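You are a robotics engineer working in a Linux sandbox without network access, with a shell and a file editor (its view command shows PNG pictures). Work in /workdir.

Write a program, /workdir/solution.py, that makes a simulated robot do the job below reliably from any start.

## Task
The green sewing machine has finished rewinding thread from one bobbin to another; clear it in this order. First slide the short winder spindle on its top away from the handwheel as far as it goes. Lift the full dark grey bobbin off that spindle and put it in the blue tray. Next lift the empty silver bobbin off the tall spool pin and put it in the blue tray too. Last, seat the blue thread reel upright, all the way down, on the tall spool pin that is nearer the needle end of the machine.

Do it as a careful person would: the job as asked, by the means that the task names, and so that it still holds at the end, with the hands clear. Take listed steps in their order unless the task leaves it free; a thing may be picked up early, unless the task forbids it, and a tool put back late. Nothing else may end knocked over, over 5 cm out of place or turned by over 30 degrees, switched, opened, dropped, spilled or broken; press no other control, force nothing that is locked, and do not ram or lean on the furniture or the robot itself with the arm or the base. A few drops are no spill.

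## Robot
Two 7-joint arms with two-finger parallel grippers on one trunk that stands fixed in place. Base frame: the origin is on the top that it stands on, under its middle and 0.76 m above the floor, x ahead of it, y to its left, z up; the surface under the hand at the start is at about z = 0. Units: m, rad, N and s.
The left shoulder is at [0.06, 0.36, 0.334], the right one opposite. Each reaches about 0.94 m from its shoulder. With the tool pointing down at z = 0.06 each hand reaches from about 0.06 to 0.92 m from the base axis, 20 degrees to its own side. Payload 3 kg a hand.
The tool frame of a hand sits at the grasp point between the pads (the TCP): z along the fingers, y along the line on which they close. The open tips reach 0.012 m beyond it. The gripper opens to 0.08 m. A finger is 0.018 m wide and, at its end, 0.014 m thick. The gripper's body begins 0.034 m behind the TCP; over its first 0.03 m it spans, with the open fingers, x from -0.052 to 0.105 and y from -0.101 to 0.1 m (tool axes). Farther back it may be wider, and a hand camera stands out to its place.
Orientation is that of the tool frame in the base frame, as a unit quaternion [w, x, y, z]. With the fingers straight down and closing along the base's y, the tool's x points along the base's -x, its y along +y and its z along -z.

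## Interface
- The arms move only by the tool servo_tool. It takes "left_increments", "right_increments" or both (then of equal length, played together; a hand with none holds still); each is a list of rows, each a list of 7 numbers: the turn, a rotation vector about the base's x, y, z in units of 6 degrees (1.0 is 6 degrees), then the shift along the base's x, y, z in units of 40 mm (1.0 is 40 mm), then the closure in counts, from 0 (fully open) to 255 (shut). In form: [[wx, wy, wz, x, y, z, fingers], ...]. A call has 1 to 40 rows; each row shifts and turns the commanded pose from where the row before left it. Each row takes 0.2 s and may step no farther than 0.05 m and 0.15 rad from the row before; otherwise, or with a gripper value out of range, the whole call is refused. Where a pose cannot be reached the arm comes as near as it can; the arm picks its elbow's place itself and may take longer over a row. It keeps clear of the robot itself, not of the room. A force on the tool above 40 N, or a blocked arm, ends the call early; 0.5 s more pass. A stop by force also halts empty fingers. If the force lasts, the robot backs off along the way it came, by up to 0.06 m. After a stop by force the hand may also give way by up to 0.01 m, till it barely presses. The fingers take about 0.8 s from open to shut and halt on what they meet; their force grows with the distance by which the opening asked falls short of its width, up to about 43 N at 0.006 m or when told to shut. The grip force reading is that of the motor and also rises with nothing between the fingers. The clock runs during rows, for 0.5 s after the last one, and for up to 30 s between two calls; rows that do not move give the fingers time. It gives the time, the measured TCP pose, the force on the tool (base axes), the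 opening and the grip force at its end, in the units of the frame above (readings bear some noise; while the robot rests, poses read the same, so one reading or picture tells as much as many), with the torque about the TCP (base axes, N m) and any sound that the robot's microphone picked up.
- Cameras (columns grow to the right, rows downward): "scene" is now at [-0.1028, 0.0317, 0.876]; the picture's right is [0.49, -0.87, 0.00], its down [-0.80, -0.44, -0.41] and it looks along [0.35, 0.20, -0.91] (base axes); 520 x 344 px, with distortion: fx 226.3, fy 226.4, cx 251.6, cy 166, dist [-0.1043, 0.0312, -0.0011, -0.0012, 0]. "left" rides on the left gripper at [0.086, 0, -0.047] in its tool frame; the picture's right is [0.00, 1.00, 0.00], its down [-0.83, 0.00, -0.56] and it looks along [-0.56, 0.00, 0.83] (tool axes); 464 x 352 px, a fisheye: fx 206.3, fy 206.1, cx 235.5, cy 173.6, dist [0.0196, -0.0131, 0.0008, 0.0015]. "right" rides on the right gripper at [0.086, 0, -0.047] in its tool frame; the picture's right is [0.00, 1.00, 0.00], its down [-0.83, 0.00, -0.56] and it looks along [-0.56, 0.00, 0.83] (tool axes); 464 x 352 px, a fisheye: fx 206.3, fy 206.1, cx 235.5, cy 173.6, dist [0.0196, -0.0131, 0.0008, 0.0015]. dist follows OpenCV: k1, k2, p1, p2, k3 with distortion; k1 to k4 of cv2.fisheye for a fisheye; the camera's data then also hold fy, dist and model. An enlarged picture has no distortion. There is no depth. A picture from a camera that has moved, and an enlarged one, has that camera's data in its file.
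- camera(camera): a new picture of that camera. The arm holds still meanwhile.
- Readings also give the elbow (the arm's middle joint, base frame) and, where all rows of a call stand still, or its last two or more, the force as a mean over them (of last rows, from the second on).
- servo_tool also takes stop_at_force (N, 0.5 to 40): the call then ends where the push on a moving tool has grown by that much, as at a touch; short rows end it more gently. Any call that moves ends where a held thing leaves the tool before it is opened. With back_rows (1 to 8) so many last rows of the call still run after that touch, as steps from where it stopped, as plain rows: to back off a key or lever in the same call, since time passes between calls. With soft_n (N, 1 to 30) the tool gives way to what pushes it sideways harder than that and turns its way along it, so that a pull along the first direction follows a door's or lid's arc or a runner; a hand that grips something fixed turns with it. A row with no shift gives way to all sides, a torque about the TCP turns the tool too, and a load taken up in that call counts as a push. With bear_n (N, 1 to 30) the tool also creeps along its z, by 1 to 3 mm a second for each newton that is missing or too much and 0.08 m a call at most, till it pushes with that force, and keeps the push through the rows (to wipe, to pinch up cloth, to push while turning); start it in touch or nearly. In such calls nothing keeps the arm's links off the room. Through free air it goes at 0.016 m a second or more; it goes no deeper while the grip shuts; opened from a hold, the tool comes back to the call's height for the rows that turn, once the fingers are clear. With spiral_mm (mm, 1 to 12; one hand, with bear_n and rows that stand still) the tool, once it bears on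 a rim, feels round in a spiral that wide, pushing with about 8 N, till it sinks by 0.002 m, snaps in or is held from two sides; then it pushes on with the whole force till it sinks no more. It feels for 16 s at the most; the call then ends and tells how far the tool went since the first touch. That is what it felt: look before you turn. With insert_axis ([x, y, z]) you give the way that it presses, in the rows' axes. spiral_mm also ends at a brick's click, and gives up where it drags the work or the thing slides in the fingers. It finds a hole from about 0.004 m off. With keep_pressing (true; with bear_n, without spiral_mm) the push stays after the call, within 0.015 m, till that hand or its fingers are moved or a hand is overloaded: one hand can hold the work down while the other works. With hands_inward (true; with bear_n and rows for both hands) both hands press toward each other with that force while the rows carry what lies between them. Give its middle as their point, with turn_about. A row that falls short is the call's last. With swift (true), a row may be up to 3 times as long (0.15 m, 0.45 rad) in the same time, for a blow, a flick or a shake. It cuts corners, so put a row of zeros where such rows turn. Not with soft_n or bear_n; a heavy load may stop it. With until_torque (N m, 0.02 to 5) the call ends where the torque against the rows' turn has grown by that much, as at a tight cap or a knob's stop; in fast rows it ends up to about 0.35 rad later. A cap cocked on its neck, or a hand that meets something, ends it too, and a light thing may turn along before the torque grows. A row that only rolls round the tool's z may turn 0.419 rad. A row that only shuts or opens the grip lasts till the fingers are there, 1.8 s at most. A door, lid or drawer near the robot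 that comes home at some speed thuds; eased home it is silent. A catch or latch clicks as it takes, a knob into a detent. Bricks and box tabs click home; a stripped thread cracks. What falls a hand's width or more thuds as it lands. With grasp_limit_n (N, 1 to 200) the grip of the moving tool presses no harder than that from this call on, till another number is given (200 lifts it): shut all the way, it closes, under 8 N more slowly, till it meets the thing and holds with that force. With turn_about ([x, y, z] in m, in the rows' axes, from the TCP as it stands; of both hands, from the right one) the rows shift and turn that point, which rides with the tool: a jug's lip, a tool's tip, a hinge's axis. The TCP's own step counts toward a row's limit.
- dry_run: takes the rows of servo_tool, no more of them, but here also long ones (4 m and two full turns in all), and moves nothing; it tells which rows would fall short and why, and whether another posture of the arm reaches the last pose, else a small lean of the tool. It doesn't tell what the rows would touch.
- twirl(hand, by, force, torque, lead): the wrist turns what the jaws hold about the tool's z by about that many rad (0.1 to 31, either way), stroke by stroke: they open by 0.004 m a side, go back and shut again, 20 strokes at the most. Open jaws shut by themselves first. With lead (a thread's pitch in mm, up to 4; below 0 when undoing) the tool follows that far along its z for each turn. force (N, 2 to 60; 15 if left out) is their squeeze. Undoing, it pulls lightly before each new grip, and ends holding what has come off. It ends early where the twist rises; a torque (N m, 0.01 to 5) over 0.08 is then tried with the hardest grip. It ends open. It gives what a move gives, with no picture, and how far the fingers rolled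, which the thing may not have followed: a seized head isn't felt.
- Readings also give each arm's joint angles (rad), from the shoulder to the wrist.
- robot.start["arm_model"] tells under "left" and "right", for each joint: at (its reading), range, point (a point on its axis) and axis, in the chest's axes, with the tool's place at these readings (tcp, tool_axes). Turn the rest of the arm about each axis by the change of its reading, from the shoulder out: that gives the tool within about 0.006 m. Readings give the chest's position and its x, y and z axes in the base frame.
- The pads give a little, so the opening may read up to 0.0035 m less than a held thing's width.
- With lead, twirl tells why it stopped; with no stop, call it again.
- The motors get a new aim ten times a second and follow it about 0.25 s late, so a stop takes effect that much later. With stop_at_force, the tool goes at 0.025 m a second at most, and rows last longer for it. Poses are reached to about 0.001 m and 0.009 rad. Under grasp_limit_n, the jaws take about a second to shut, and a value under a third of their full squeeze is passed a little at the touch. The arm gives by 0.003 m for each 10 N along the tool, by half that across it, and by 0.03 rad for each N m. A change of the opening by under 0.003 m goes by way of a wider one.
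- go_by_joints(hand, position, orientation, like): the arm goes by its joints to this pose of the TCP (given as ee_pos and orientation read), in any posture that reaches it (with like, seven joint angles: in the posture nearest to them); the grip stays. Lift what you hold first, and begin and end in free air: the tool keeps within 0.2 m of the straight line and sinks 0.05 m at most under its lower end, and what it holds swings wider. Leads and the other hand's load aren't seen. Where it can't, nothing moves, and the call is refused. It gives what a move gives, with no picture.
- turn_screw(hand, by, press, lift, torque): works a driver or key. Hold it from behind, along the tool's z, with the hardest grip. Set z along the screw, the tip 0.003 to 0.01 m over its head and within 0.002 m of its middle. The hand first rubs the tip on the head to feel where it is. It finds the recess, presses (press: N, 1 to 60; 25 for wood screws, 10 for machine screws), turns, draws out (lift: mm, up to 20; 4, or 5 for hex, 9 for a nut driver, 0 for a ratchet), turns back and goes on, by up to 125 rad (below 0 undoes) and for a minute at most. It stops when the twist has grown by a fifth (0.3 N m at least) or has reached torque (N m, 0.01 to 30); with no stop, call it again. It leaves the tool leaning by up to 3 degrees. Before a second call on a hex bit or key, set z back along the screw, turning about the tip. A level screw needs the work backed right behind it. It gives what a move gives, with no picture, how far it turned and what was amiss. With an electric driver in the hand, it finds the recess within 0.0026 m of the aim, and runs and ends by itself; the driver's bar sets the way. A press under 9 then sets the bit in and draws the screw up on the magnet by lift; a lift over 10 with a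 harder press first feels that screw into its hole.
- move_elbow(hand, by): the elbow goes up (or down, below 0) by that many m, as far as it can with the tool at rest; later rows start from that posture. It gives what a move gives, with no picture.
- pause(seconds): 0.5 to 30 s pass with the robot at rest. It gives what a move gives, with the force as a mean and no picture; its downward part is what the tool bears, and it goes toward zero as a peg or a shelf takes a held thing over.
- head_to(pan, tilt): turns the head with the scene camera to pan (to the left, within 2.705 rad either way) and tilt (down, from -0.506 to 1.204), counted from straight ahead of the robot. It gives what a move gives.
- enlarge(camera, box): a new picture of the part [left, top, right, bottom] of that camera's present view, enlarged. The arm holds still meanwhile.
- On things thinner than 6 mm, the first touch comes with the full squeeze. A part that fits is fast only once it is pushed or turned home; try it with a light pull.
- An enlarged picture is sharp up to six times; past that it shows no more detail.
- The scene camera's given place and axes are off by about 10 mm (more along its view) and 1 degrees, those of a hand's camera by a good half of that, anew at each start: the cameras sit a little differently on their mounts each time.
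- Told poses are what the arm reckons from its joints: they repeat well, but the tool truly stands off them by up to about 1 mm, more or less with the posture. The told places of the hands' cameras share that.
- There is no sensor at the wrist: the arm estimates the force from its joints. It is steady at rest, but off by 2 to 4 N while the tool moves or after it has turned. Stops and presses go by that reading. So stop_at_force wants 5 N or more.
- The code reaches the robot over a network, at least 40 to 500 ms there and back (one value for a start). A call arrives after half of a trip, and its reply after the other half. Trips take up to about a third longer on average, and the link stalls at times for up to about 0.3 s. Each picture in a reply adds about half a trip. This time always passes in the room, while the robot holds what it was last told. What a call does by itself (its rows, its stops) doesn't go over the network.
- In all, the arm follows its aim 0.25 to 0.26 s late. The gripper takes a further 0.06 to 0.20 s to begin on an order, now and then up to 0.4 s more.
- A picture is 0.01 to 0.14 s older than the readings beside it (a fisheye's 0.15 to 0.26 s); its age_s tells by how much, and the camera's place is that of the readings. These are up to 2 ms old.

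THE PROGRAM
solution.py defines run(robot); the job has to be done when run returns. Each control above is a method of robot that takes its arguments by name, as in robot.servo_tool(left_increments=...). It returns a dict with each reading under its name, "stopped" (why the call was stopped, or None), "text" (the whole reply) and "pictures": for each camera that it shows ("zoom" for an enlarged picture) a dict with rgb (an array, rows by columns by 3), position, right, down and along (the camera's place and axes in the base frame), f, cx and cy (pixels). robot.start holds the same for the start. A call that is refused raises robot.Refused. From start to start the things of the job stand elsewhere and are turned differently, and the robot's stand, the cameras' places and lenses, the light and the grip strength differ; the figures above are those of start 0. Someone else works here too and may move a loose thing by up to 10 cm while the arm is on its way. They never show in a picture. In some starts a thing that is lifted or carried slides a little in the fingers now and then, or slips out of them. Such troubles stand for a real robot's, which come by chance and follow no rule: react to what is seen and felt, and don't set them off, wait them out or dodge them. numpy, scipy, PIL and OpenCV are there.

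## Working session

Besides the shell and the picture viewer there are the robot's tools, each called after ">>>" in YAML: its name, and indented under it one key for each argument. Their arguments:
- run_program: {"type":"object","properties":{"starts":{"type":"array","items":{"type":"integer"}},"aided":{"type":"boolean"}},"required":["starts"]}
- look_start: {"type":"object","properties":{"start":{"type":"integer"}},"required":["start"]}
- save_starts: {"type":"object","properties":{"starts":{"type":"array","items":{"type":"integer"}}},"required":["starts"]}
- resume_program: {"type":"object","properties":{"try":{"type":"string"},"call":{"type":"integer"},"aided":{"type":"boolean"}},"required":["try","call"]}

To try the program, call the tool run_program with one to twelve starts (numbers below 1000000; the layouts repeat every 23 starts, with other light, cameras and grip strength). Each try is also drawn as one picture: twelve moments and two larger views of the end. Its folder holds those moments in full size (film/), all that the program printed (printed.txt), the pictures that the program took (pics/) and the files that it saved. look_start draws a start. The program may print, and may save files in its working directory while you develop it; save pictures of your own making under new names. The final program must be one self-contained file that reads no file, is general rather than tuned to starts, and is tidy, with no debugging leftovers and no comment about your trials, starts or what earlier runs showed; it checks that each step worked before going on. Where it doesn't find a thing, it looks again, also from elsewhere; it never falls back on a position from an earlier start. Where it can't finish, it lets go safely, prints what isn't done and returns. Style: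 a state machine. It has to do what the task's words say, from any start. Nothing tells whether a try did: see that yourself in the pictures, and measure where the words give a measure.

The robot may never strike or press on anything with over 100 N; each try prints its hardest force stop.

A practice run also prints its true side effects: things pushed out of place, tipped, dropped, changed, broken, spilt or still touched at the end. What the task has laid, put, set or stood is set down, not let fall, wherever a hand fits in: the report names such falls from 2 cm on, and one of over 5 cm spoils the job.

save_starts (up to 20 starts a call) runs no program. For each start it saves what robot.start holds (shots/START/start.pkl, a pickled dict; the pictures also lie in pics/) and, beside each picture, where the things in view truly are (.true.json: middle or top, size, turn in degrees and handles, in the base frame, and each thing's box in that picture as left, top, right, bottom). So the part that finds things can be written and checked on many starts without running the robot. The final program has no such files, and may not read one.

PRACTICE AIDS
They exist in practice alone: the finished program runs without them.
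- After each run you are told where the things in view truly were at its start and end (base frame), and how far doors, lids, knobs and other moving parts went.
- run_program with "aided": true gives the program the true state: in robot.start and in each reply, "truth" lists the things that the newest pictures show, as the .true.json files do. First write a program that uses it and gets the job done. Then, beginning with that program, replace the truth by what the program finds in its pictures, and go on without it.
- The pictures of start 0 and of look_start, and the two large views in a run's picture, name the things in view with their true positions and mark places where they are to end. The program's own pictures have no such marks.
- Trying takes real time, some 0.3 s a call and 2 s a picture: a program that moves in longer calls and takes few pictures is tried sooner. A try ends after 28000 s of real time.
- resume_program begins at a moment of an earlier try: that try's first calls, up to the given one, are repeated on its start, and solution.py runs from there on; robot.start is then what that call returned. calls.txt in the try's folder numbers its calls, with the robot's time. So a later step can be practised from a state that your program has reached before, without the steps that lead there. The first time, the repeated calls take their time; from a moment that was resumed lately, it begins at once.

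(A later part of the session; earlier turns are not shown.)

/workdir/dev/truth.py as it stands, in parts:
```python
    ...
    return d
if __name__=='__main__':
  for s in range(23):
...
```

View /workdir/view/scene_a.png

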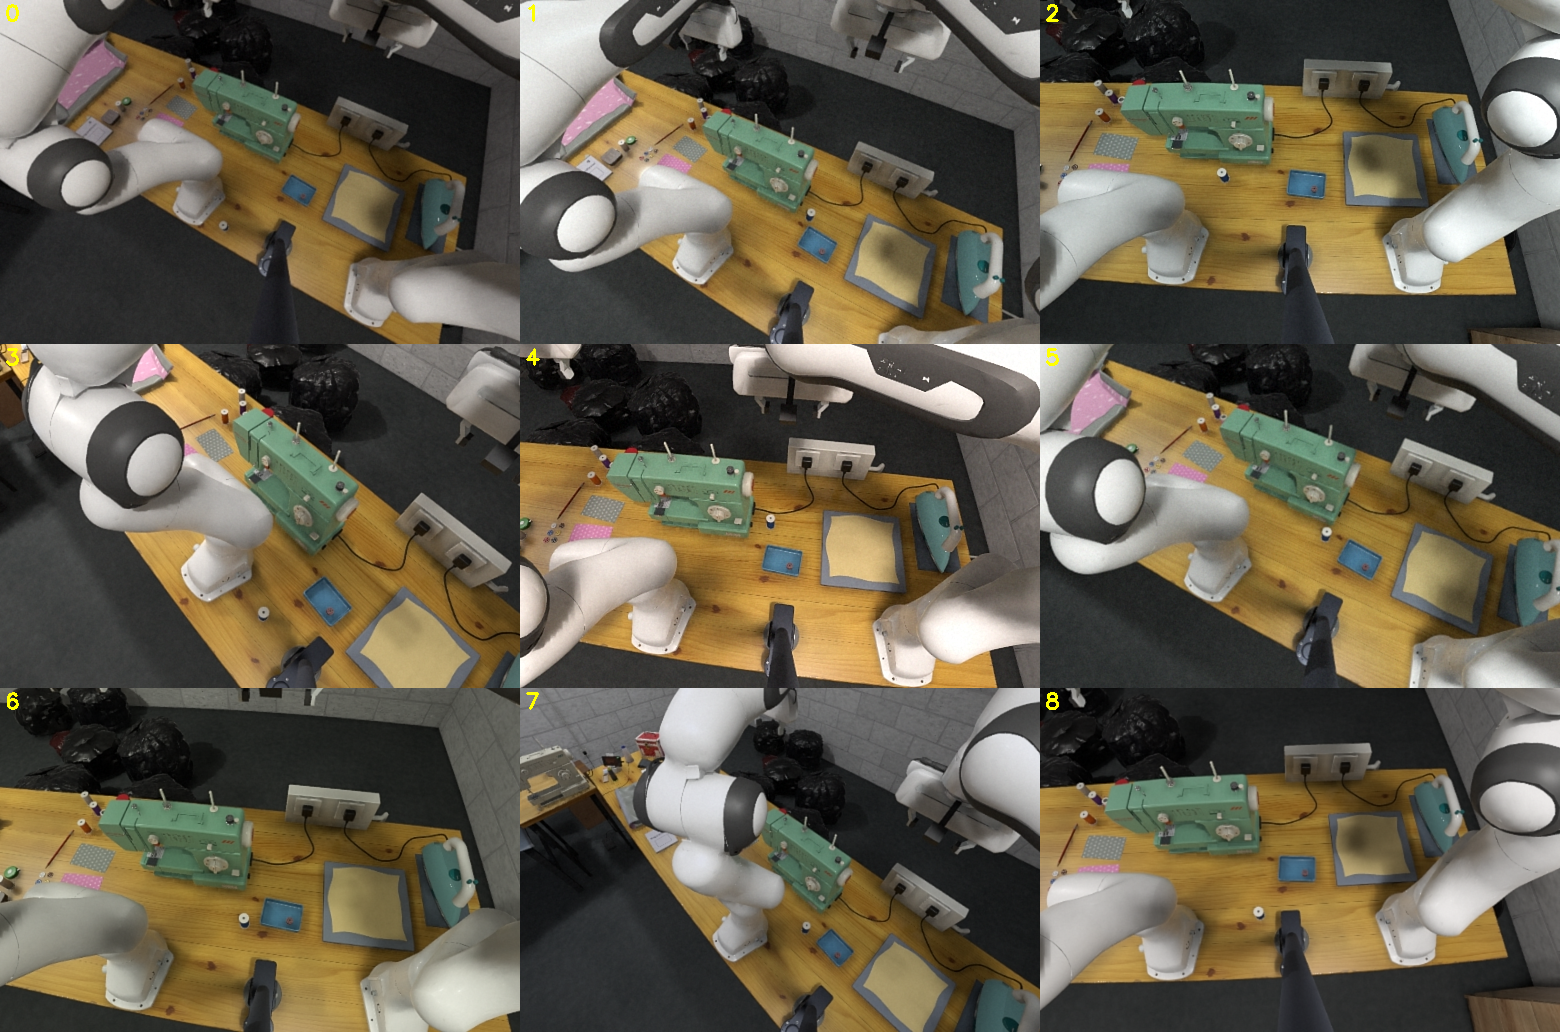

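```bash
cd /workdir; cat > dev/lib.py <<'E'
import numpy as np, cv2, pickle, json
from scipy.spatial.transform import Rotation as Rot
def quat2R(q): return Rot.from_quat([q[1],q[2],q[3],q[0]]).as_matrix()
def R2quat(R):
    q=Rot.from_matrix(R).as_quat(); return [float(q[3]),float(q[0]),float(q[1]),float(q[2])]
DOWN=np.diag([-1.,1.,-1.])
def Rz(a): return Rot.from_euler('z',a,degrees=True).as_matrix()
def Ry(a): return Rot.from_euler('y',a,degrees=True).as_matrix()
def Rx(a): return Rot.from_euler('x',a,degrees=True).as_matrix()
class Bot:
    def __init__(s,robot):
        s.r=robot; s.last=robot.start; s.grip={'left':0,'right':0}; s.n=0
    def pose(s,h): return np.array(s.last[h+'_ee_pos']),quat2R(s.last[h+'_orientation'])
    def rows(s,h,p,R,step=0.045,rstep=0.14,frm=None):
        p0,R0=frm or s.pose(h)
        d=np.array(p)-p0; w=Rot.from_matrix(R@R0.T).as_rotvec()
        n=max(1,int(np.ceil(max(np.linalg.norm(d)/step,np.linalg.norm(w)/rstep))))
        return [list(map(float,np.r_[np.degrees(w/n)/6,d/n/0.04,s.grip[h]]))]*n
    def servo(s,h,rows,**k):
        for i in range(0,len(rows),40):
            s.last=s.r.servo_tool(**{h+'_increments':rows[i:i+40]},**k)
            if s.last['stopped']: print('STOP',s.last['stopped']); break
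        return s.last
    def move(s,h,p,R=None,step=0.045,**k):
        if R is None: R=s.pose(h)[1]
        s.servo(h,s.rows(h,p,R,step),**k)
        q,Q=s.pose(h); print('move',h,np.round(p,4),'err',np.round(q-p,4),round(np.degrees(Rot.from_matrix(Q@R.T).magnitude()),2),'q',s.last[h+'_joint angles'],'F',s.last[h+'_ft_force'])
    def close(s,h,c,**k):
        s.grip[h]=c; return s.servo(h,[[0,0,0,0,0,0,c]],**k)
    def save(s,name,pic):
        cv2.imwrite(name+'.png',np.asarray(pic['rgb'])[:,:,::-1]); 
        pickle.dump(({k:v for k,v in pic.items()},{k:v for k,v in s.last.items() if k!='pictures'}),open(name+'.pkl','wb'))
    def cam(s,c,name):
        r=s.r.camera(camera=c); s.save(name,r['pictures'][c]); return r['pictures'][c]
    def zoom(s,c,box,name):
        r=s.r.enlarge(camera=c,box=[int(b) for b in box]); s.save(name,r['pictures']['zoom']); return r['pictures']['zoom']
def proj(pic,P):
    P=np.atleast_2d(P)-np.array(pic['position']); C=P@np.array([pic['right'],pic['down'],pic['along']]).T
    f=pic['f']; fy=pic.get('fy',f); m=pic.get('model'); d=pic.get('dist')
    x,y=C[:,0]/C[:,2],C[:,1]/C[:,2]; r2=x*x+y*y
    if m=='fisheye':
        r=np.hypot(C[:,0],C[:,1]); t=np.arctan2(r,C[:,2]); td=t*(1+d[0]*t**2+d[1]*t**4+d[2]*t**6+d[3]*t**8); x,y=C[:,0]*td/np.maximum(r,1e-9),C[:,1]*td/np.maximum(r,1e-9)
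    elif m=='radial':
        k=1+d[0]*r2+d[1]*r2**2+d[4]*r2**3; x,y=x*k+2*d[2]*x*y+d[3]*(r2+2*x*x),y*k+d[2]*(r2+2*y*y)+2*d[3]*x*y
    return np.c_[f*x+pic['cx'],fy*y+pic['cy']]
E
cat > dev/e1.py <<'E'
def run(robot):
    b=Bot(robot)
    def z(c,P,half,name,pic):
        u,v=proj(pic,P)[0]; p=b.zoom(c,[u-half,v-half*.75,u+half,v+half*.75],name); print(name,{k:(v if k!='rgb' else v.shape) for k,v in p.items()})
    s=robot.start['pictures']
    z('scene',[.37,.27,.29],50,'s_mach',s['scene'])
    z('scene',[.23,.02,0],30,'s_tray',s['scene'])
    z('scene',[-.037,.205,.03],30,'s_reel',s['scene'])
    b.move('left',[.36,.27,.42],DOWN)
    print(b.last['text'], b.last['pictures'].keys())
    p=b.cam('left','l_top')
    z('left',[.362,.179,.287],40,'l_wind',p)
    z('left',[.39,.352,.31],50,'l_pin',p)
    b.move('right',[.36,-.12,.40],DOWN)
    b.move('right',[.36,-.12,.40],Rx(70)@Rz(90)@DOWN)
    p=b.cam('right','r_side')
    z('right',[.36,.27,.46],60,'r_grip',p)
    z('right',[.36,.2,.29],45,'r_wind',p)
    print(robot.dry_run(left_increments=[[0,0,0,-5,0,-5,0]]))
E
cat dev/lib.py dev/e1.py > solution.py
```

```text
(no output)
```

>>> run_program:
  starts: [0]

```text
start 0: the program ran to its end; ended at 9 s after 13 calls; force stops 0; side effects: none; picture: runs/003_start0/film.png
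truly, at the start (base frame, m): bobbin middle [0.362, 0.179, 0.287], turned 0.0 degrees; blue bobbin tray top [0.23, 0.02, 0.003], turned 85.0 degrees; empty bobbin middle [0.39, 0.352, 0.285], turned 0.0 degrees; thread reel middle [-0.037, 0.205, 0.028], turned 20.0 degrees; green sewing machine left spool pin top [0.39, 0.352, 0.279], turned -90.0 degrees; green sewing machine carry grip middle [0.368, 0.288, 0.28], turned to -0.0 degrees (shut 0.0, open 90.0); green sewing machine handwheel middle [0.37, 0.137, 0.218], turned to -0.0 degrees (shut 0.0, open 360.0); green sewing machine tension dial middle [0.315, 0.383, 0.228], turned to 60.0 degrees (shut 0.0, open 180.0); green sewing machine stitch length slider middle [0.314, 0.229, 0.223], slid to 0.022 (shut 0.0, open 0.033)
truly, at the end (base frame, m): green sewing machine bobbin winder middle [0.362, 0.179, 0.278], slid to 0.011 (shut 0.0, open 0.011); bobbin middle [0.362, 0.179, 0.287], turned 0.0 degrees; blue bobbin tray top [0.23, 0.02, 0.003], turned 85.0 degrees; empty bobbin middle [0.39, 0.352, 0.285], turned 0.0 degrees; thread reel middle [-0.037, 0.205, 0.028], turned 20.0 degrees; green sewing machine left spool pin top [0.39, 0.352, 0.279], turned -90.0 degrees; green sewing machine carry grip middle [0.368, 0.288, 0.28], turned to -0.0 degrees (shut 0.0, open 90.0); green sewing machine winder shaft middle [0.362, 0.179, 0.283], turned to 0.0 degrees (shut 0.0, open 360.0); green sewing machine stitch length slider middle [0.314, 0.229, 0.223], slid to 0.022 (shut 0.0, open 0.033); green sewing machine tension dial middle [0.315, 0.383, 0.228], turned to 60.0 degrees (shut 0.0, open 180.0); green sewing machine handwheel middle [0.37, 0.137, 0.218], turned to -0.0 degrees (shut 0.0,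 open 360.0); green sewing machine take-up lever middle [0.315, 0.458, 0.246], slid to 0.0 (shut 0.0, open 0.04); green sewing machine middle [0.367, 0.336, 0.172], turned -90.0 degrees; green sewing machine stitch dial middle [0.31, 0.224, 0.135], turned to 0.0 degrees (shut 0.0, open 250.0); green sewing machine reverse lever middle [0.309, 0.168, 0.102], slid to -0.0 (shut 0.0, open 0.012); iron plug middle [0.578, -0.17, 0.1], turned -90.0 degrees
truly, parts that move: green sewing machine carry grip turns from 0 (shut) to 90 (open) degrees: -0 at the start, -0 to -0 on the way, -0 at the end; green sewing machine handwheel turns from 0 (shut) to 360 (open) degrees: -0 at the start, -0 to -0 on the way, -0 at the end; green sewing machine tension dial turns from 0 (shut) to 180 (open) degrees: 60 at the start, 60 to 60 on the way, 60 at the end; green sewing machine stitch length slider slides from 0 (shut) to 33 (open) mm: 22 at the start, 22 to 22 on the way, 22 at the end; green sewing machine bobbin winder slides from 0 (shut) to 11 (open) mm: 11 at the start, 11 to 11 on the way, 11 at the end; green sewing machine winder shaft turns from 0 (shut) to 360 (open) degrees: 0 at the start, 0 to 0 on the way, 0 at the end; green sewing machine take-up lever slides from 0 (shut) to 40 (open) mm: 0 at the start, 0 to 0 on the way, 0 at the end; green sewing machine run button slides from 0 (shut) to 3 (open) mm: -0 at the start, -0 to -0 on the way, -0 at the end
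.002, 0.0, 1.0, 0.002]
left_ft_force: [-0.2, 0.2, 0.9]
left_torque: [0.06, 0.06, -0.07]
left_gripper_width: 0.08
left_grasp_force: 0.0
left_joint angles: [0.103, -0.801, 0.143, 2.541, 0.101, 1.401, 0.185]
left_elbow: [-0.111, 0.3659, 0.6129]
right_ee_pos: [0.4101, 0.0259, 0.5503]
right_orientation: [0.0, 0.001, 1.0, 0.001]
right_ft_force: [0.6, 0.8, 0.3]
right_torque: [-0.08, 0.01, 0.0]
right_gripper_width: 0.08
right_grasp_force: 0.1
right_joint angles: [0.745, -0.091, 0.082, 1.614, 0.009, 1.618, 0.829]
right_elbow: [0.0941, -0.319, 0.656]
left joints allow a turn about the tool's z of: [5.061, -2.443]
chest position: [-0.0001, 0.0001, 0.334]
chest axes: [[1.0, 0.0, 0.0], [0.0, 1.0, 0.0], [0.0, 0.0, 1.0]]
head pan, tilt: [0.506, 1.154] dict_keys([])
l_wind {'position': array([0.2744, 0.2696, 0.4677]), 'right': array([-4.0e-04,  1.0e+00,  2.3e-03]), 'down': array([ 0.8267, -0.0009,  0.5626]), 'along': array([ 0.5626,  0.0021, -0.8267]), 'f': 929.2, 'cx': 690.9, 'cy': 384.5, 'age_s': 0.231, 'rgb': (464, 464, 3)}
l_pin {'position': array([0.2744, 0.2696, 0.4677]), 'right': array([-4.0e-04,  1.0e+00,  1.8e-03]), 'down': array([ 8.265e-01, -7.000e-04,  5.629e-01]), 'along': array([ 0.5629,  0.0017, -0.8265]), 'f': 780.2, 'cx': -120.3, 'cy': 200.5, 'age_s': 0.245, 'rgb': (464, 464, 3)}
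move right [ 0.36 -0.12  0.4 ] err [ 0.0004 -0.0003 -0.0009] 0.28 q [0.674, -0.55, -0.002, 2.436, 0.002, 1.251, 0.674] F [-0.6, -0.9, 0.3]
move right [ 0.36 -0.12  0.4 ] err [0.0003 0.0003 0.0004] 0.32 q [1.4, -1.325, -1.086, 2.937, -0.045, 0.394, -1.094] F [-0.5, -4.0, -5.1]
r_grip {'position': array([ 0.3601, -0.1935,  0.3361]), 'right': array([-1.    ,  0.0019, -0.0036]), 'down': array([-0.004 , -0.2481,  0.9687]), 'along': array([8.000e-04, 9.688e-01, 2.481e-01]), 'f': 763.4, 'cx': 234.0, 'cy': 226.1, 'age_s': 0.195, 'rgb': (464, 464, 3)}
r_wind {'position': array([ 0.3599, -0.1938,  0.3362]), 'right': array([-1.    ,  0.0025, -0.0029]), 'down': array([-0.0034, -0.2476,  0.9688]), 'along': array([0.0018, 0.9688, 0.2476]), 'f': 948.2, 'cx': 234.5, 'cy': 616.7, 'age_s': 0.196, 'rgb': (464, 464, 3)}
{'stopped': None, 'text': 'left hand would fall short: row 1 (row 1: joint 2, 4 at its end (1 is at the shoulder); short by 0.094 m and 0.0 rad; no clear posture reaches the last pose from here)', 'left hand would fall short': 'row 1 (row 1: joint 2, 4 at its end (1 is at the shoulder); short by 0.094 m and 0.0 rad; no clear posture reaches the last pose from here)', 'pictures': {}}
```

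```bash
cd /workdir; ls runs/003_start0 runs/003_start0/*/; cat runs/003_start0/calls.txt; head -5 runs/003_start0/printed.txt
cat > dev/mont.py <<'E'
import sys,cv2,numpy as np,os
def mont(out,files,cols=3,size=None):
    ims=[cv2.imread(f) if isinstance(f,str) else f for f in files]
    if size: ims=[cv2.resize(i,(size,int(i.shape[0]*size/i.shape[1])),interpolation=cv2.INTER_AREA if i.shape[1]>size else cv2.INTER_CUBIC) for i in ims]
    H=max(i.shape[0] for i in ims);W=max(i.shape[1] for i in ims)
    o=np.zeros((H*((len(ims)+cols-1)//cols),W*cols,3),np.uint8)
    for k,i in enumerate(ims):
        i=i.copy()
        if isinstance(files[k],str): cv2.putText(i,os.path.basename(files[k])[:-4],(3,14),0,0.5,(0,255,255),1)
        o[k//cols*H:k//cols*H+i.shape[0],k%cols*W:k%cols*W+i.shape[1]]=i
    cv2.imwrite(out,o)
if __name__=='__main__':
    mont('/workdir/view/m.png',sys.argv[3:],int(sys.argv[1]),int(sys.argv[2]) or None)
E
cd runs/003_start0; python3 ../../dev/mont.py 3 0 $(find . -name 's_*.png' -o -name 'l_*.png' -o -name 'r_*.png' | sort)
```

```text
runs/003_start0:
calls.txt
film
film.png
l_pin.pkl
l_pin.png
l_top.pkl
l_top.png
l_wind.pkl
l_wind.png
pics
printed.txt
r_grip.pkl
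r_grip.png
r_side.pkl
r_side.png
r_wind.pkl
r_wind.png
s_mach.pkl
s_mach.png
s_reel.pkl
s_reel.png
s_tray.pkl
s_tray.png
solution.py

runs/003_start0/film/:
00_0s.png
01_0s.png
02_0s.png
03_8s.png
04_8s.png
05_8s.png
06_8s.png
07_8s.png
08_8s.png
09_9s.png
10_9s.png
11_9s.png

runs/003_start0/pics/:
000_left.json
000_left.png
000_right.json
000_right.png
000_scene.json
000_scene.png
001_zoom.json
001_zoom.png
002_zoom.json
002_zoom.png
003_zoom.json
003_zoom.png
005_left.json
005_left.png
006_zoom.json
006_zoom.png
007_zoom.json
007_zoom.png
011_right.json
011_right.png
012_zoom.json
012_zoom.png
013_zoom.json
013_zoom.png
1 0.1 s enlarge
2 0.3 s enlarge
3 0.5 s enlarge
4 2.4 s servo_tool
5 2.5 s camera
6 2.6 s enlarge
7 2.8 s enlarge
8 4.5 s servo_tool
9 7.9 s servo_tool
10 8.0 s camera
11 8.2 s enlarge
12 8.4 s enlarge
13 8.6 s dry_run
s_mach {'position': array([-0.1028,  0.0317,  0.876 ]), 'right': array([ 0.4853, -0.8743,  0.    ]), 'down': array([-0.7994, -0.4437, -0.4051]), 'along': array([ 0.3542,  0.1966, -0.9143]), 'f': 1002.0, 'cx': 234.6, 'cy': 510.6, 'age_s': 0.032, 'rgb': (347, 520, 3)}
s_tray {'position': array([-0.1028,  0.0317,  0.876 ]), 'right': array([ 0.4853, -0.8743,  0.    ]), 'down': array([-0.7994, -0.4437, -0.4051]), 'along': array([ 0.3542,  0.1966, -0.9143]), 'f': 1715.5, 'cx': -58.4, 'cy': -0.1, 'age_s': 0.046, 'rgb': (347, 520, 3)}
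s_reel {'position': array([-0.1028,  0.0317,  0.876 ]), 'right': array([ 0.4853, -0.8743,  0.    ]), 'down': array([-0.7994, -0.4437, -0.4051]), 'along': array([ 0.3542,  0.1966, -0.9143]), 'f': 1685.2, 'cx': 507.1, 'cy': -261.6, 'age_s': 0.027, 'rgb': (347, 520, 3)}
move left [0.36 0.27 0.42] err [-0.0005  0.      0.0003] 0.32 q [0.103, -0.801, 0.143, 2.541, 0.101, 1.401, 0.185] F [-0.2, 0.2, 0.9]
t: 2.4
```

View /workdir/view/m.png

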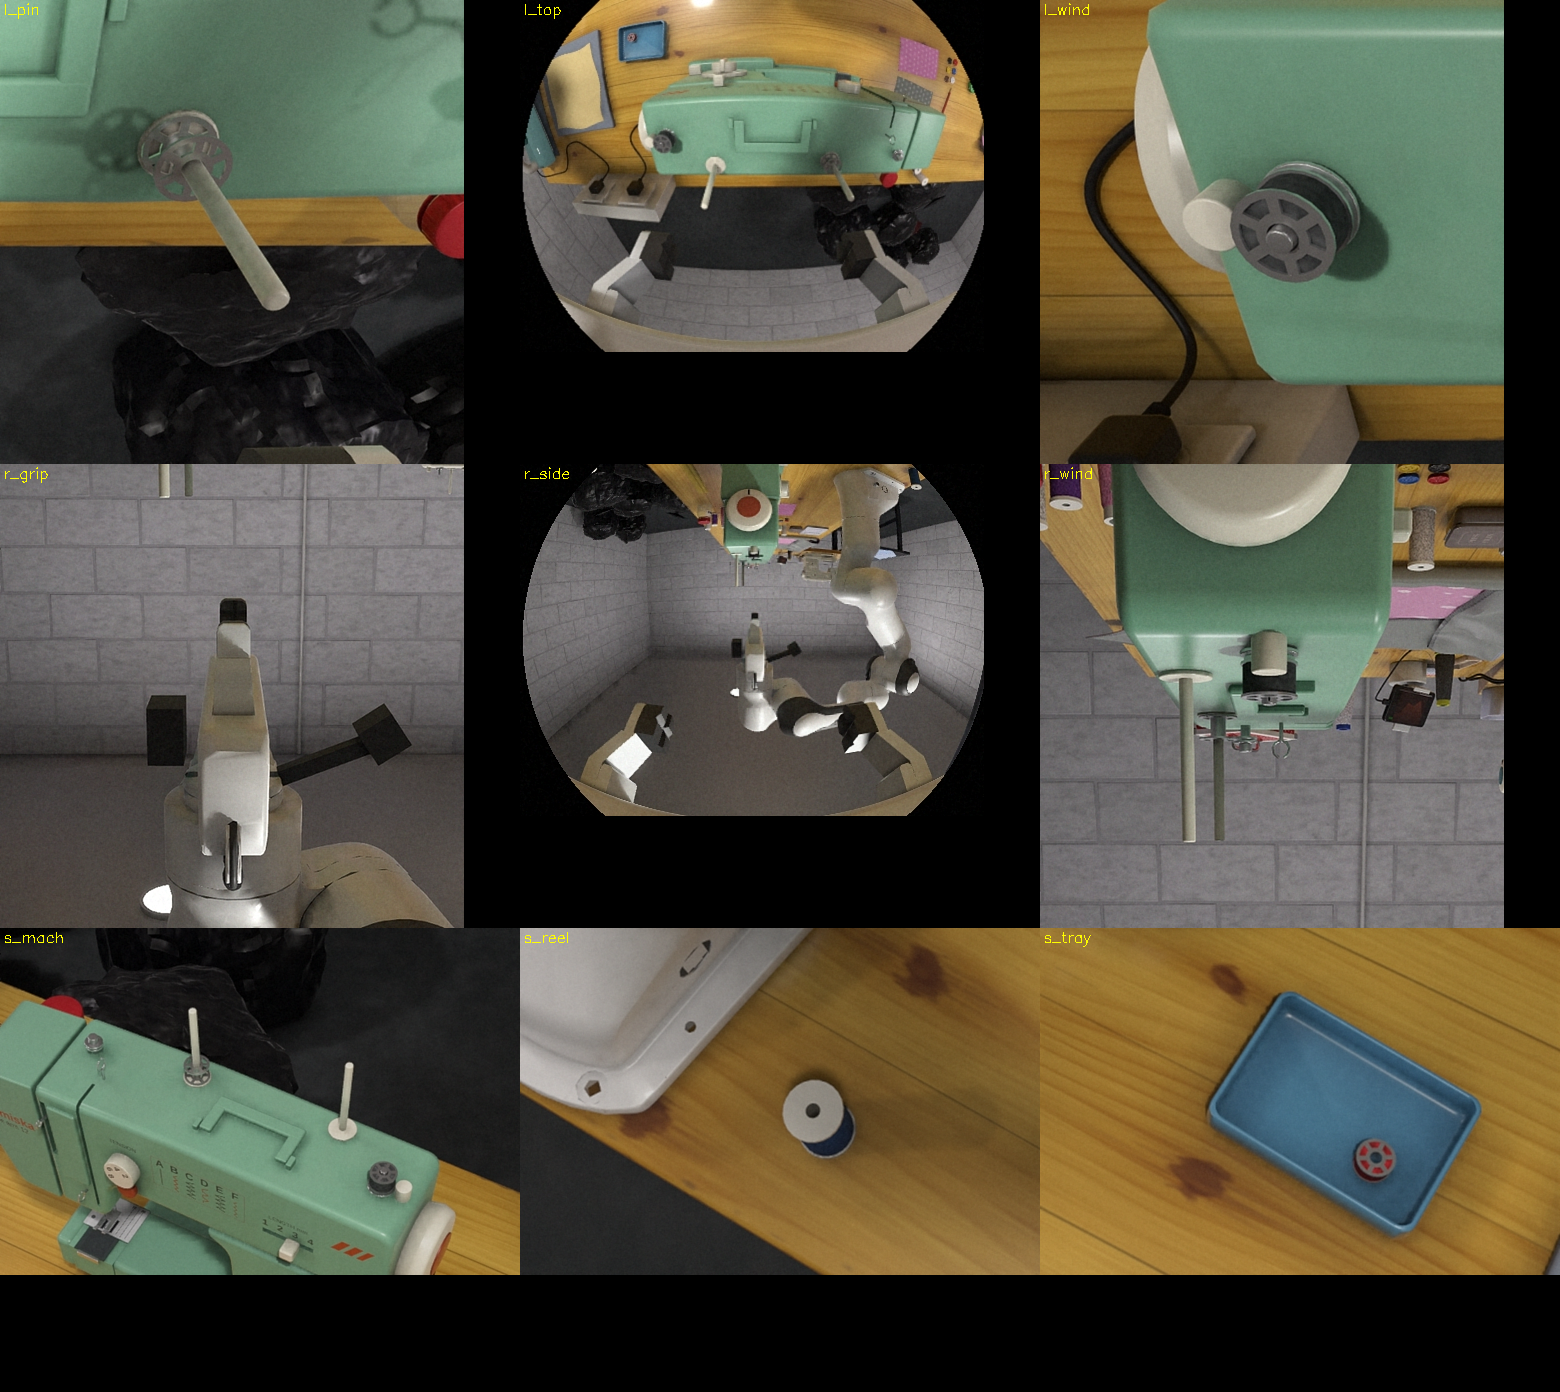

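View /workdir/runs/003_start0/film.png

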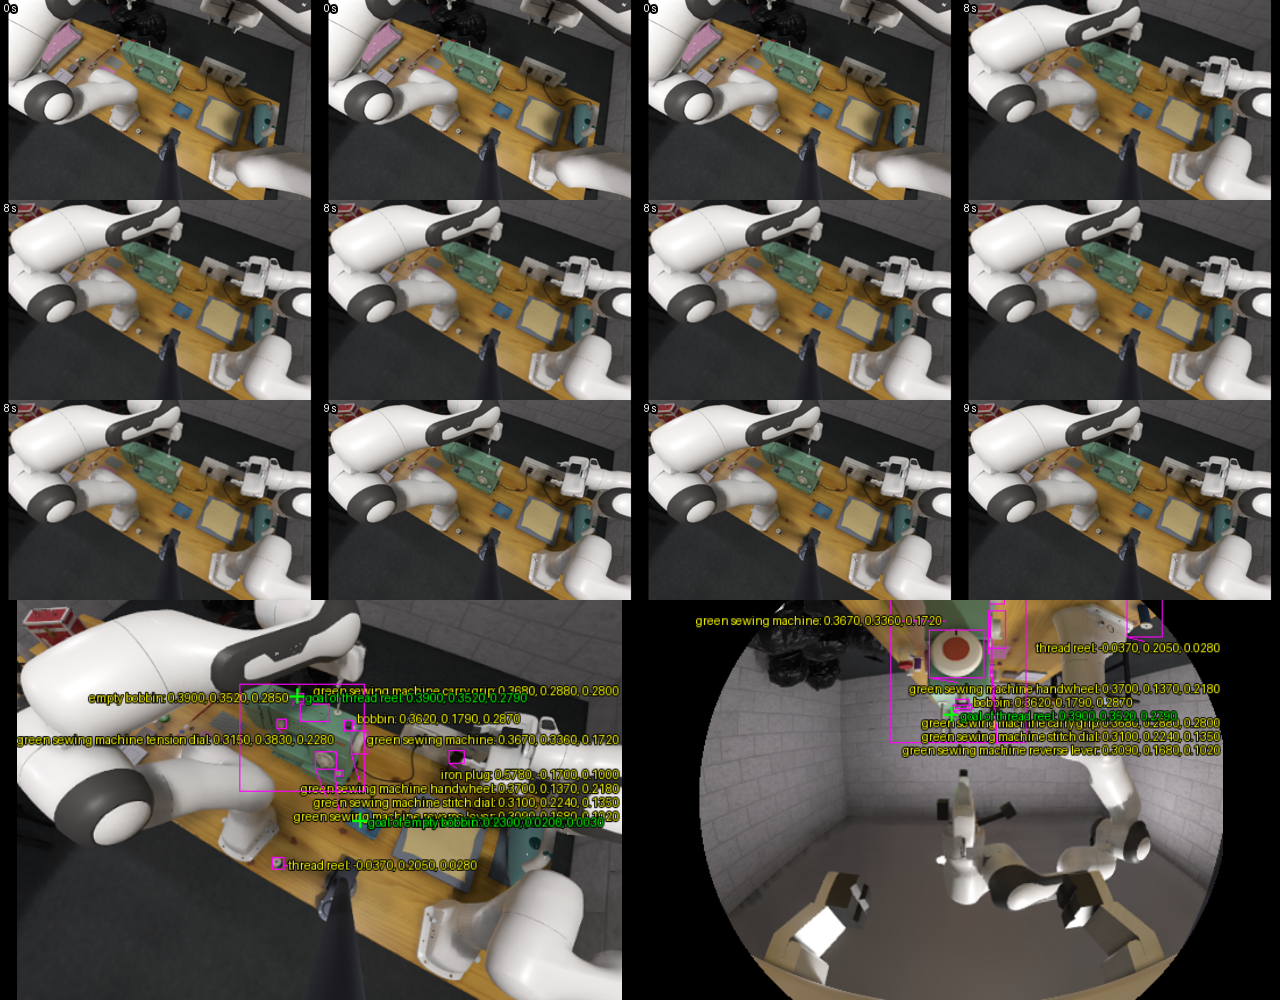

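```bash
cd /workdir; cat > dev/e2.py <<'E'
def run(robot):
    b=Bot(robot)
    def z(c,P,half,name,pic):
        u,v=proj(pic,P)[0]; 
        try: return b.zoom(c,[u-half,v-half,u+half,v+half],name)
        except robot.Refused as e: print(name,e)
    b.move('right',[.36,-.25,.50],DOWN)
    W=[.362,.179,.29];A=[.39,.352,.31];B=[.39,.227,.31]
    views=[([.36,.27,.42],DOWN),([.40,.27,.42],Rz(80)@DOWN),([.40,.27,.42],Rz(-80)@DOWN),([.36,.27,.40],Rz(-170)@DOWN),([.42,.27,.48],Rz(-90)@DOWN),([.42,.27,.48],DOWN),([.33,.27,.37],Ry(15)@DOWN)]
    for i,(p,R) in enumerate(views):
        if i==2: b.move('left',p,DOWN)
        b.move('left',p,R)
        pic=b.cam('left',f'v{i}')
        z('left',W,39,f'v{i}W',pic);z('left',A,50,f'v{i}A',pic);z('left',B,50,f'v{i}B',pic)
    b.move('left',[.36,.27,.42],DOWN)
    pic=b.cam('left','f0');p,R=b.pose('left')
    z('left',p+R@[0,.045,0],39,'f0p',pic);z('left',p+R@[0,-.045,0],39,'f0m',pic)
    b.close('left',160);print(b.last['left_gripper_width'])
    pic=b.cam('left','f1');z('left',p,55,'f1z',pic)
    b.close('left',255);print(b.last['left_gripper_width'],b.last['left_grasp_force'])
    pic=b.cam('left','f2');z('left',p,39,'f2z',pic)
    b.move('left',[.36,.1,.45],DOWN)
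    b.move('left',[.36,.0,.35],Ry(20)@DOWN)
    pic=b.cam('left','m0')
    b.move('left',[.36,.0,.35],Rz(-90)@DOWN)
    b.move('left',[.30,-.05,.35],Rz(-180)@DOWN)
    pic=b.cam('left','m1')
    b.move('left',[.30,-.05,.35],Ry(30)@Rz(-180)@DOWN)
    pic=b.cam('left','m2')
    b.last=robot.head_to(pan=0.3,tilt=1.2)
    pic=b.cam('scene','m3')
    b.zoom('scene',[100,120,360,300],'m4')
E
cat dev/lib.py dev/e2.py > solution.py
```

```text
(no output)
```

>>> run_program:
  starts: [0]

```text
start 0: the program ran to its end; ended at 46 s after 58 calls; force stops 0; side effects: none; picture: runs/004_start0/film.png
truly, at the start (base frame, m): bobbin middle [0.362, 0.179, 0.287], turned 0.0 degrees; blue bobbin tray top [0.23, 0.02, 0.003], turned 85.0 degrees; empty bobbin middle [0.39, 0.352, 0.285], turned 0.0 degrees; thread reel middle [-0.037, 0.205, 0.028], turned 20.0 degrees; green sewing machine left spool pin top [0.39, 0.352, 0.279], turned -90.0 degrees; green sewing machine carry grip middle [0.368, 0.288, 0.28], turned to -0.0 degrees (shut 0.0, open 90.0); green sewing machine handwheel middle [0.37, 0.137, 0.218], turned to -0.0 degrees (shut 0.0, open 360.0); green sewing machine tension dial middle [0.315, 0.383, 0.228], turned to 60.0 degrees (shut 0.0, open 180.0); green sewing machine stitch length slider middle [0.314, 0.229, 0.223], slid to 0.022 (shut 0.0, open 0.033)
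truly, at the end (base frame, m): bobbin middle [0.362, 0.179, 0.287], turned 0.0 degrees; blue bobbin tray top [0.23, 0.02, 0.003], turned 85.0 degrees; empty bobbin middle [0.39, 0.352, 0.285], turned 0.0 degrees; thread reel middle [-0.037, 0.205, 0.028], turned 20.0 degrees; green sewing machine left spool pin top [0.39, 0.352, 0.279], turned -90.0 degrees; green sewing machine handwheel middle [0.37, 0.137, 0.218], turned to -0.0 degrees (shut 0.0, open 360.0); green sewing machine reverse lever middle [0.309, 0.168, 0.102], slid to -0.0 (shut 0.0, open 0.012); green sewing machine stitch dial middle [0.31, 0.224, 0.135], turned to 0.0 degrees (shut 0.0, open 250.0); green sewing machine carry grip middle [0.368, 0.288, 0.28], turned to -0.0 degrees (shut 0.0, open 90.0); bobbin middle [0.215, -0.005, 0.01], turned 0.0 degrees; bobbin tray middle [0.23, 0.02, 0.011], turned 85.0 degrees; green sewing machine plug middle [0.578, -0.03, 0.1], turned -90.0 degrees; green sewing machine power switch middle [0.337, 0.136, 0.032], slid to 0.0 (shut 0.0, open 0.008); green machine cord middle [0.467, 0.0, 0.015]; cotton cloth middle [0.304, -0.236, 0.017], its own corners [[0.191, -0.353, 0.017], [0.407, -0.352, 0.017], [0.408, -0.132, 0.017], [0.192, -0.133, 0.017]], 100% lying open; iron plug middle [0.578, -0.17, 0.1], turned -90.0 degrees
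truly, parts that move: green sewing machine carry grip turns from 0 (shut) to 90 (open) degrees: -0 at the start, -0 to -0 on the way, -0 at the end; green sewing machine handwheel turns from 0 (shut) to 360 (open) degrees: -0 at the start, -0 to -0 on the way, -0 at the end; green sewing machine tension dial turns from 0 (shut) to 180 (open) degrees: 60 at the start, 60 to 60 on the way, 60 at the end; green sewing machine stitch length slider slides from 0 (shut) to 33 (open) mm: 22 at the start, 22 to 22 on the way, 22 at the end; green sewing machine stitch dial turns from 0 (shut) to 250 (open) degrees: 0 at the start, 0 to 0 on the way, 0 at the end; green sewing machine presser foot lever turns from 0 (shut) to 70 (open) degrees: 70 at the start, 70 to 70 on the way, 70 at the end; green sewing machine reverse lever slides from 0 (shut) to 12 (open) mm: -0 at the start, -0 to -0 on the way, -0 at the end; green sewing machine bobbin cover slides from 0 (shut) to 27 (open) mm: 0 at the start, 0 to 0 on the way, 0 at the end
move right [ 0.36 -0.25  0.5 ] err [-0.0003  0.0004 -0.0007] 0.26 q [0.593, -0.754, -0.159, 2.307, -0.105, 1.58, 0.478] F [0.4, 1.3, -0.7]
move left [0.36 0.27 0.42] err [-0.0003  0.0013  0.    ] 0.32 q [0.101, -0.801, 0.14, 2.541, 0.099, 1.401, 0.183] F [-0.5, 0.6, 1.4]
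move left [0.4  0.27 0.42] err [-0.0003 -0.001   0.    ] 0.41 q [-0.272, -0.735, 0.415, 2.452, 0.272, 1.384, 1.388] F [-1.8, -0.6, 0.4]
move left [0.4  0.27 0.42] err [-0.0002  0.0004 -0.0001] 0.41 q [0.07, -0.672, 0.147, 2.463, 0.098, 1.346, 0.161] F [-1.1, -0.2, 0.1]
move left [0.4  0.27 0.42] err [0.     0.0006 0.0002] 0.23 q [0.393, -0.667, -0.105, 2.461, -0.072, 1.344, -1.072] F [0.8, 0.0, 1.9]
move left [0.36 0.27 0.4 ] err [0.0003 0.0003 0.    ] 0.27 q [0.766, -0.859, -0.365, 2.587, -0.279, 1.384, -2.391] F [0.8, 2.0, 1.8]
move left [0.42 0.27 0.48] err [ 0.0003  0.0005 -0.0008] 0.23 q [0.442, -0.595, -0.147, 2.258, -0.082, 1.477, -1.241] F [-0.5, 1.8, 1.5]
move left [0.42 0.27 0.48] err [0.0005 0.0004 0.0009] 0.16 q [0.089, -0.593, 0.115, 2.255, 0.063, 1.478, 0.178] F [-0.5, -0.2, 1.3]
move left [0.33 0.27 0.37] err [-0.0006  0.0003 -0.0002] 0.48 q [0.127, -0.712, 0.119, 2.58, 0.133, 1.52, 0.183] F [0.5, 1.2, 1.8]
move left [0.36 0.27 0.42] err [ 0.0001 -0.0002  0.0005] 0.43 q [0.113, -0.798, 0.136, 2.538, 0.093, 1.403, 0.194] F [0.1, -0.4, 0.8]
0.0301
0.0 32.1
move left [0.36 0.1  0.45] err [ 0.0002 -0.0006 -0.0004] 0.16 q [0.194, -0.569, 0.408, 2.272, 0.218, 1.405, 0.508] F [0.4, 0.8, 1.2]
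move left [0.36 0.   0.35] err [0.0004 0.0012 0.0016] 0.27 q [0.218, -0.122, 0.536, 2.11, 0.298, 1.408, 0.656] F [2.0, 1.7, 2.1]
move left [0.36 0.   0.35] err [ 0.0001 -0.0007 -0.0009] 0.4 q [0.384, -0.276, 0.461, 2.293, 0.136, 1.103, -0.808] F [0.4, 1.3, 1.3]
move left [ 0.3  -0.05  0.35] err [ 0.0007  0.0005 -0.0003] 0.34 q [0.642, -0.25, 0.372, 2.279, 0.106, 1.096, -2.187] F [0.7, 2.8, 2.1]
move left [ 0.3  -0.05  0.35] err [-0.0006 -0.0002  0.0017] 0.36 q [0.618, -0.042, 0.26, 2.054, 0.403, 1.487, -2.372] F [1.5, 4.2, 0.0]
```

```bash
cd /workdir/runs/004_start0; python3 ../../dev/mont.py 4 0 f0p.png f0m.png f1z.png f2z.png f0.png f2.png m0.png m2.png m1.png m3.png m4.png; cp /workdir/view/m.png /workdir/view/m1.png; python3 ../../dev/mont.py 6 310 v0.png v0W.png v0A.png v1.png v1W.png v1A.png v2.png v2W.png v2A.png v3.png v3W.png v3A.png v4.png v4W.png v4A.png v6.png v6W.png v6A.png v[0-46]B.png
```

```text
(no output)
```

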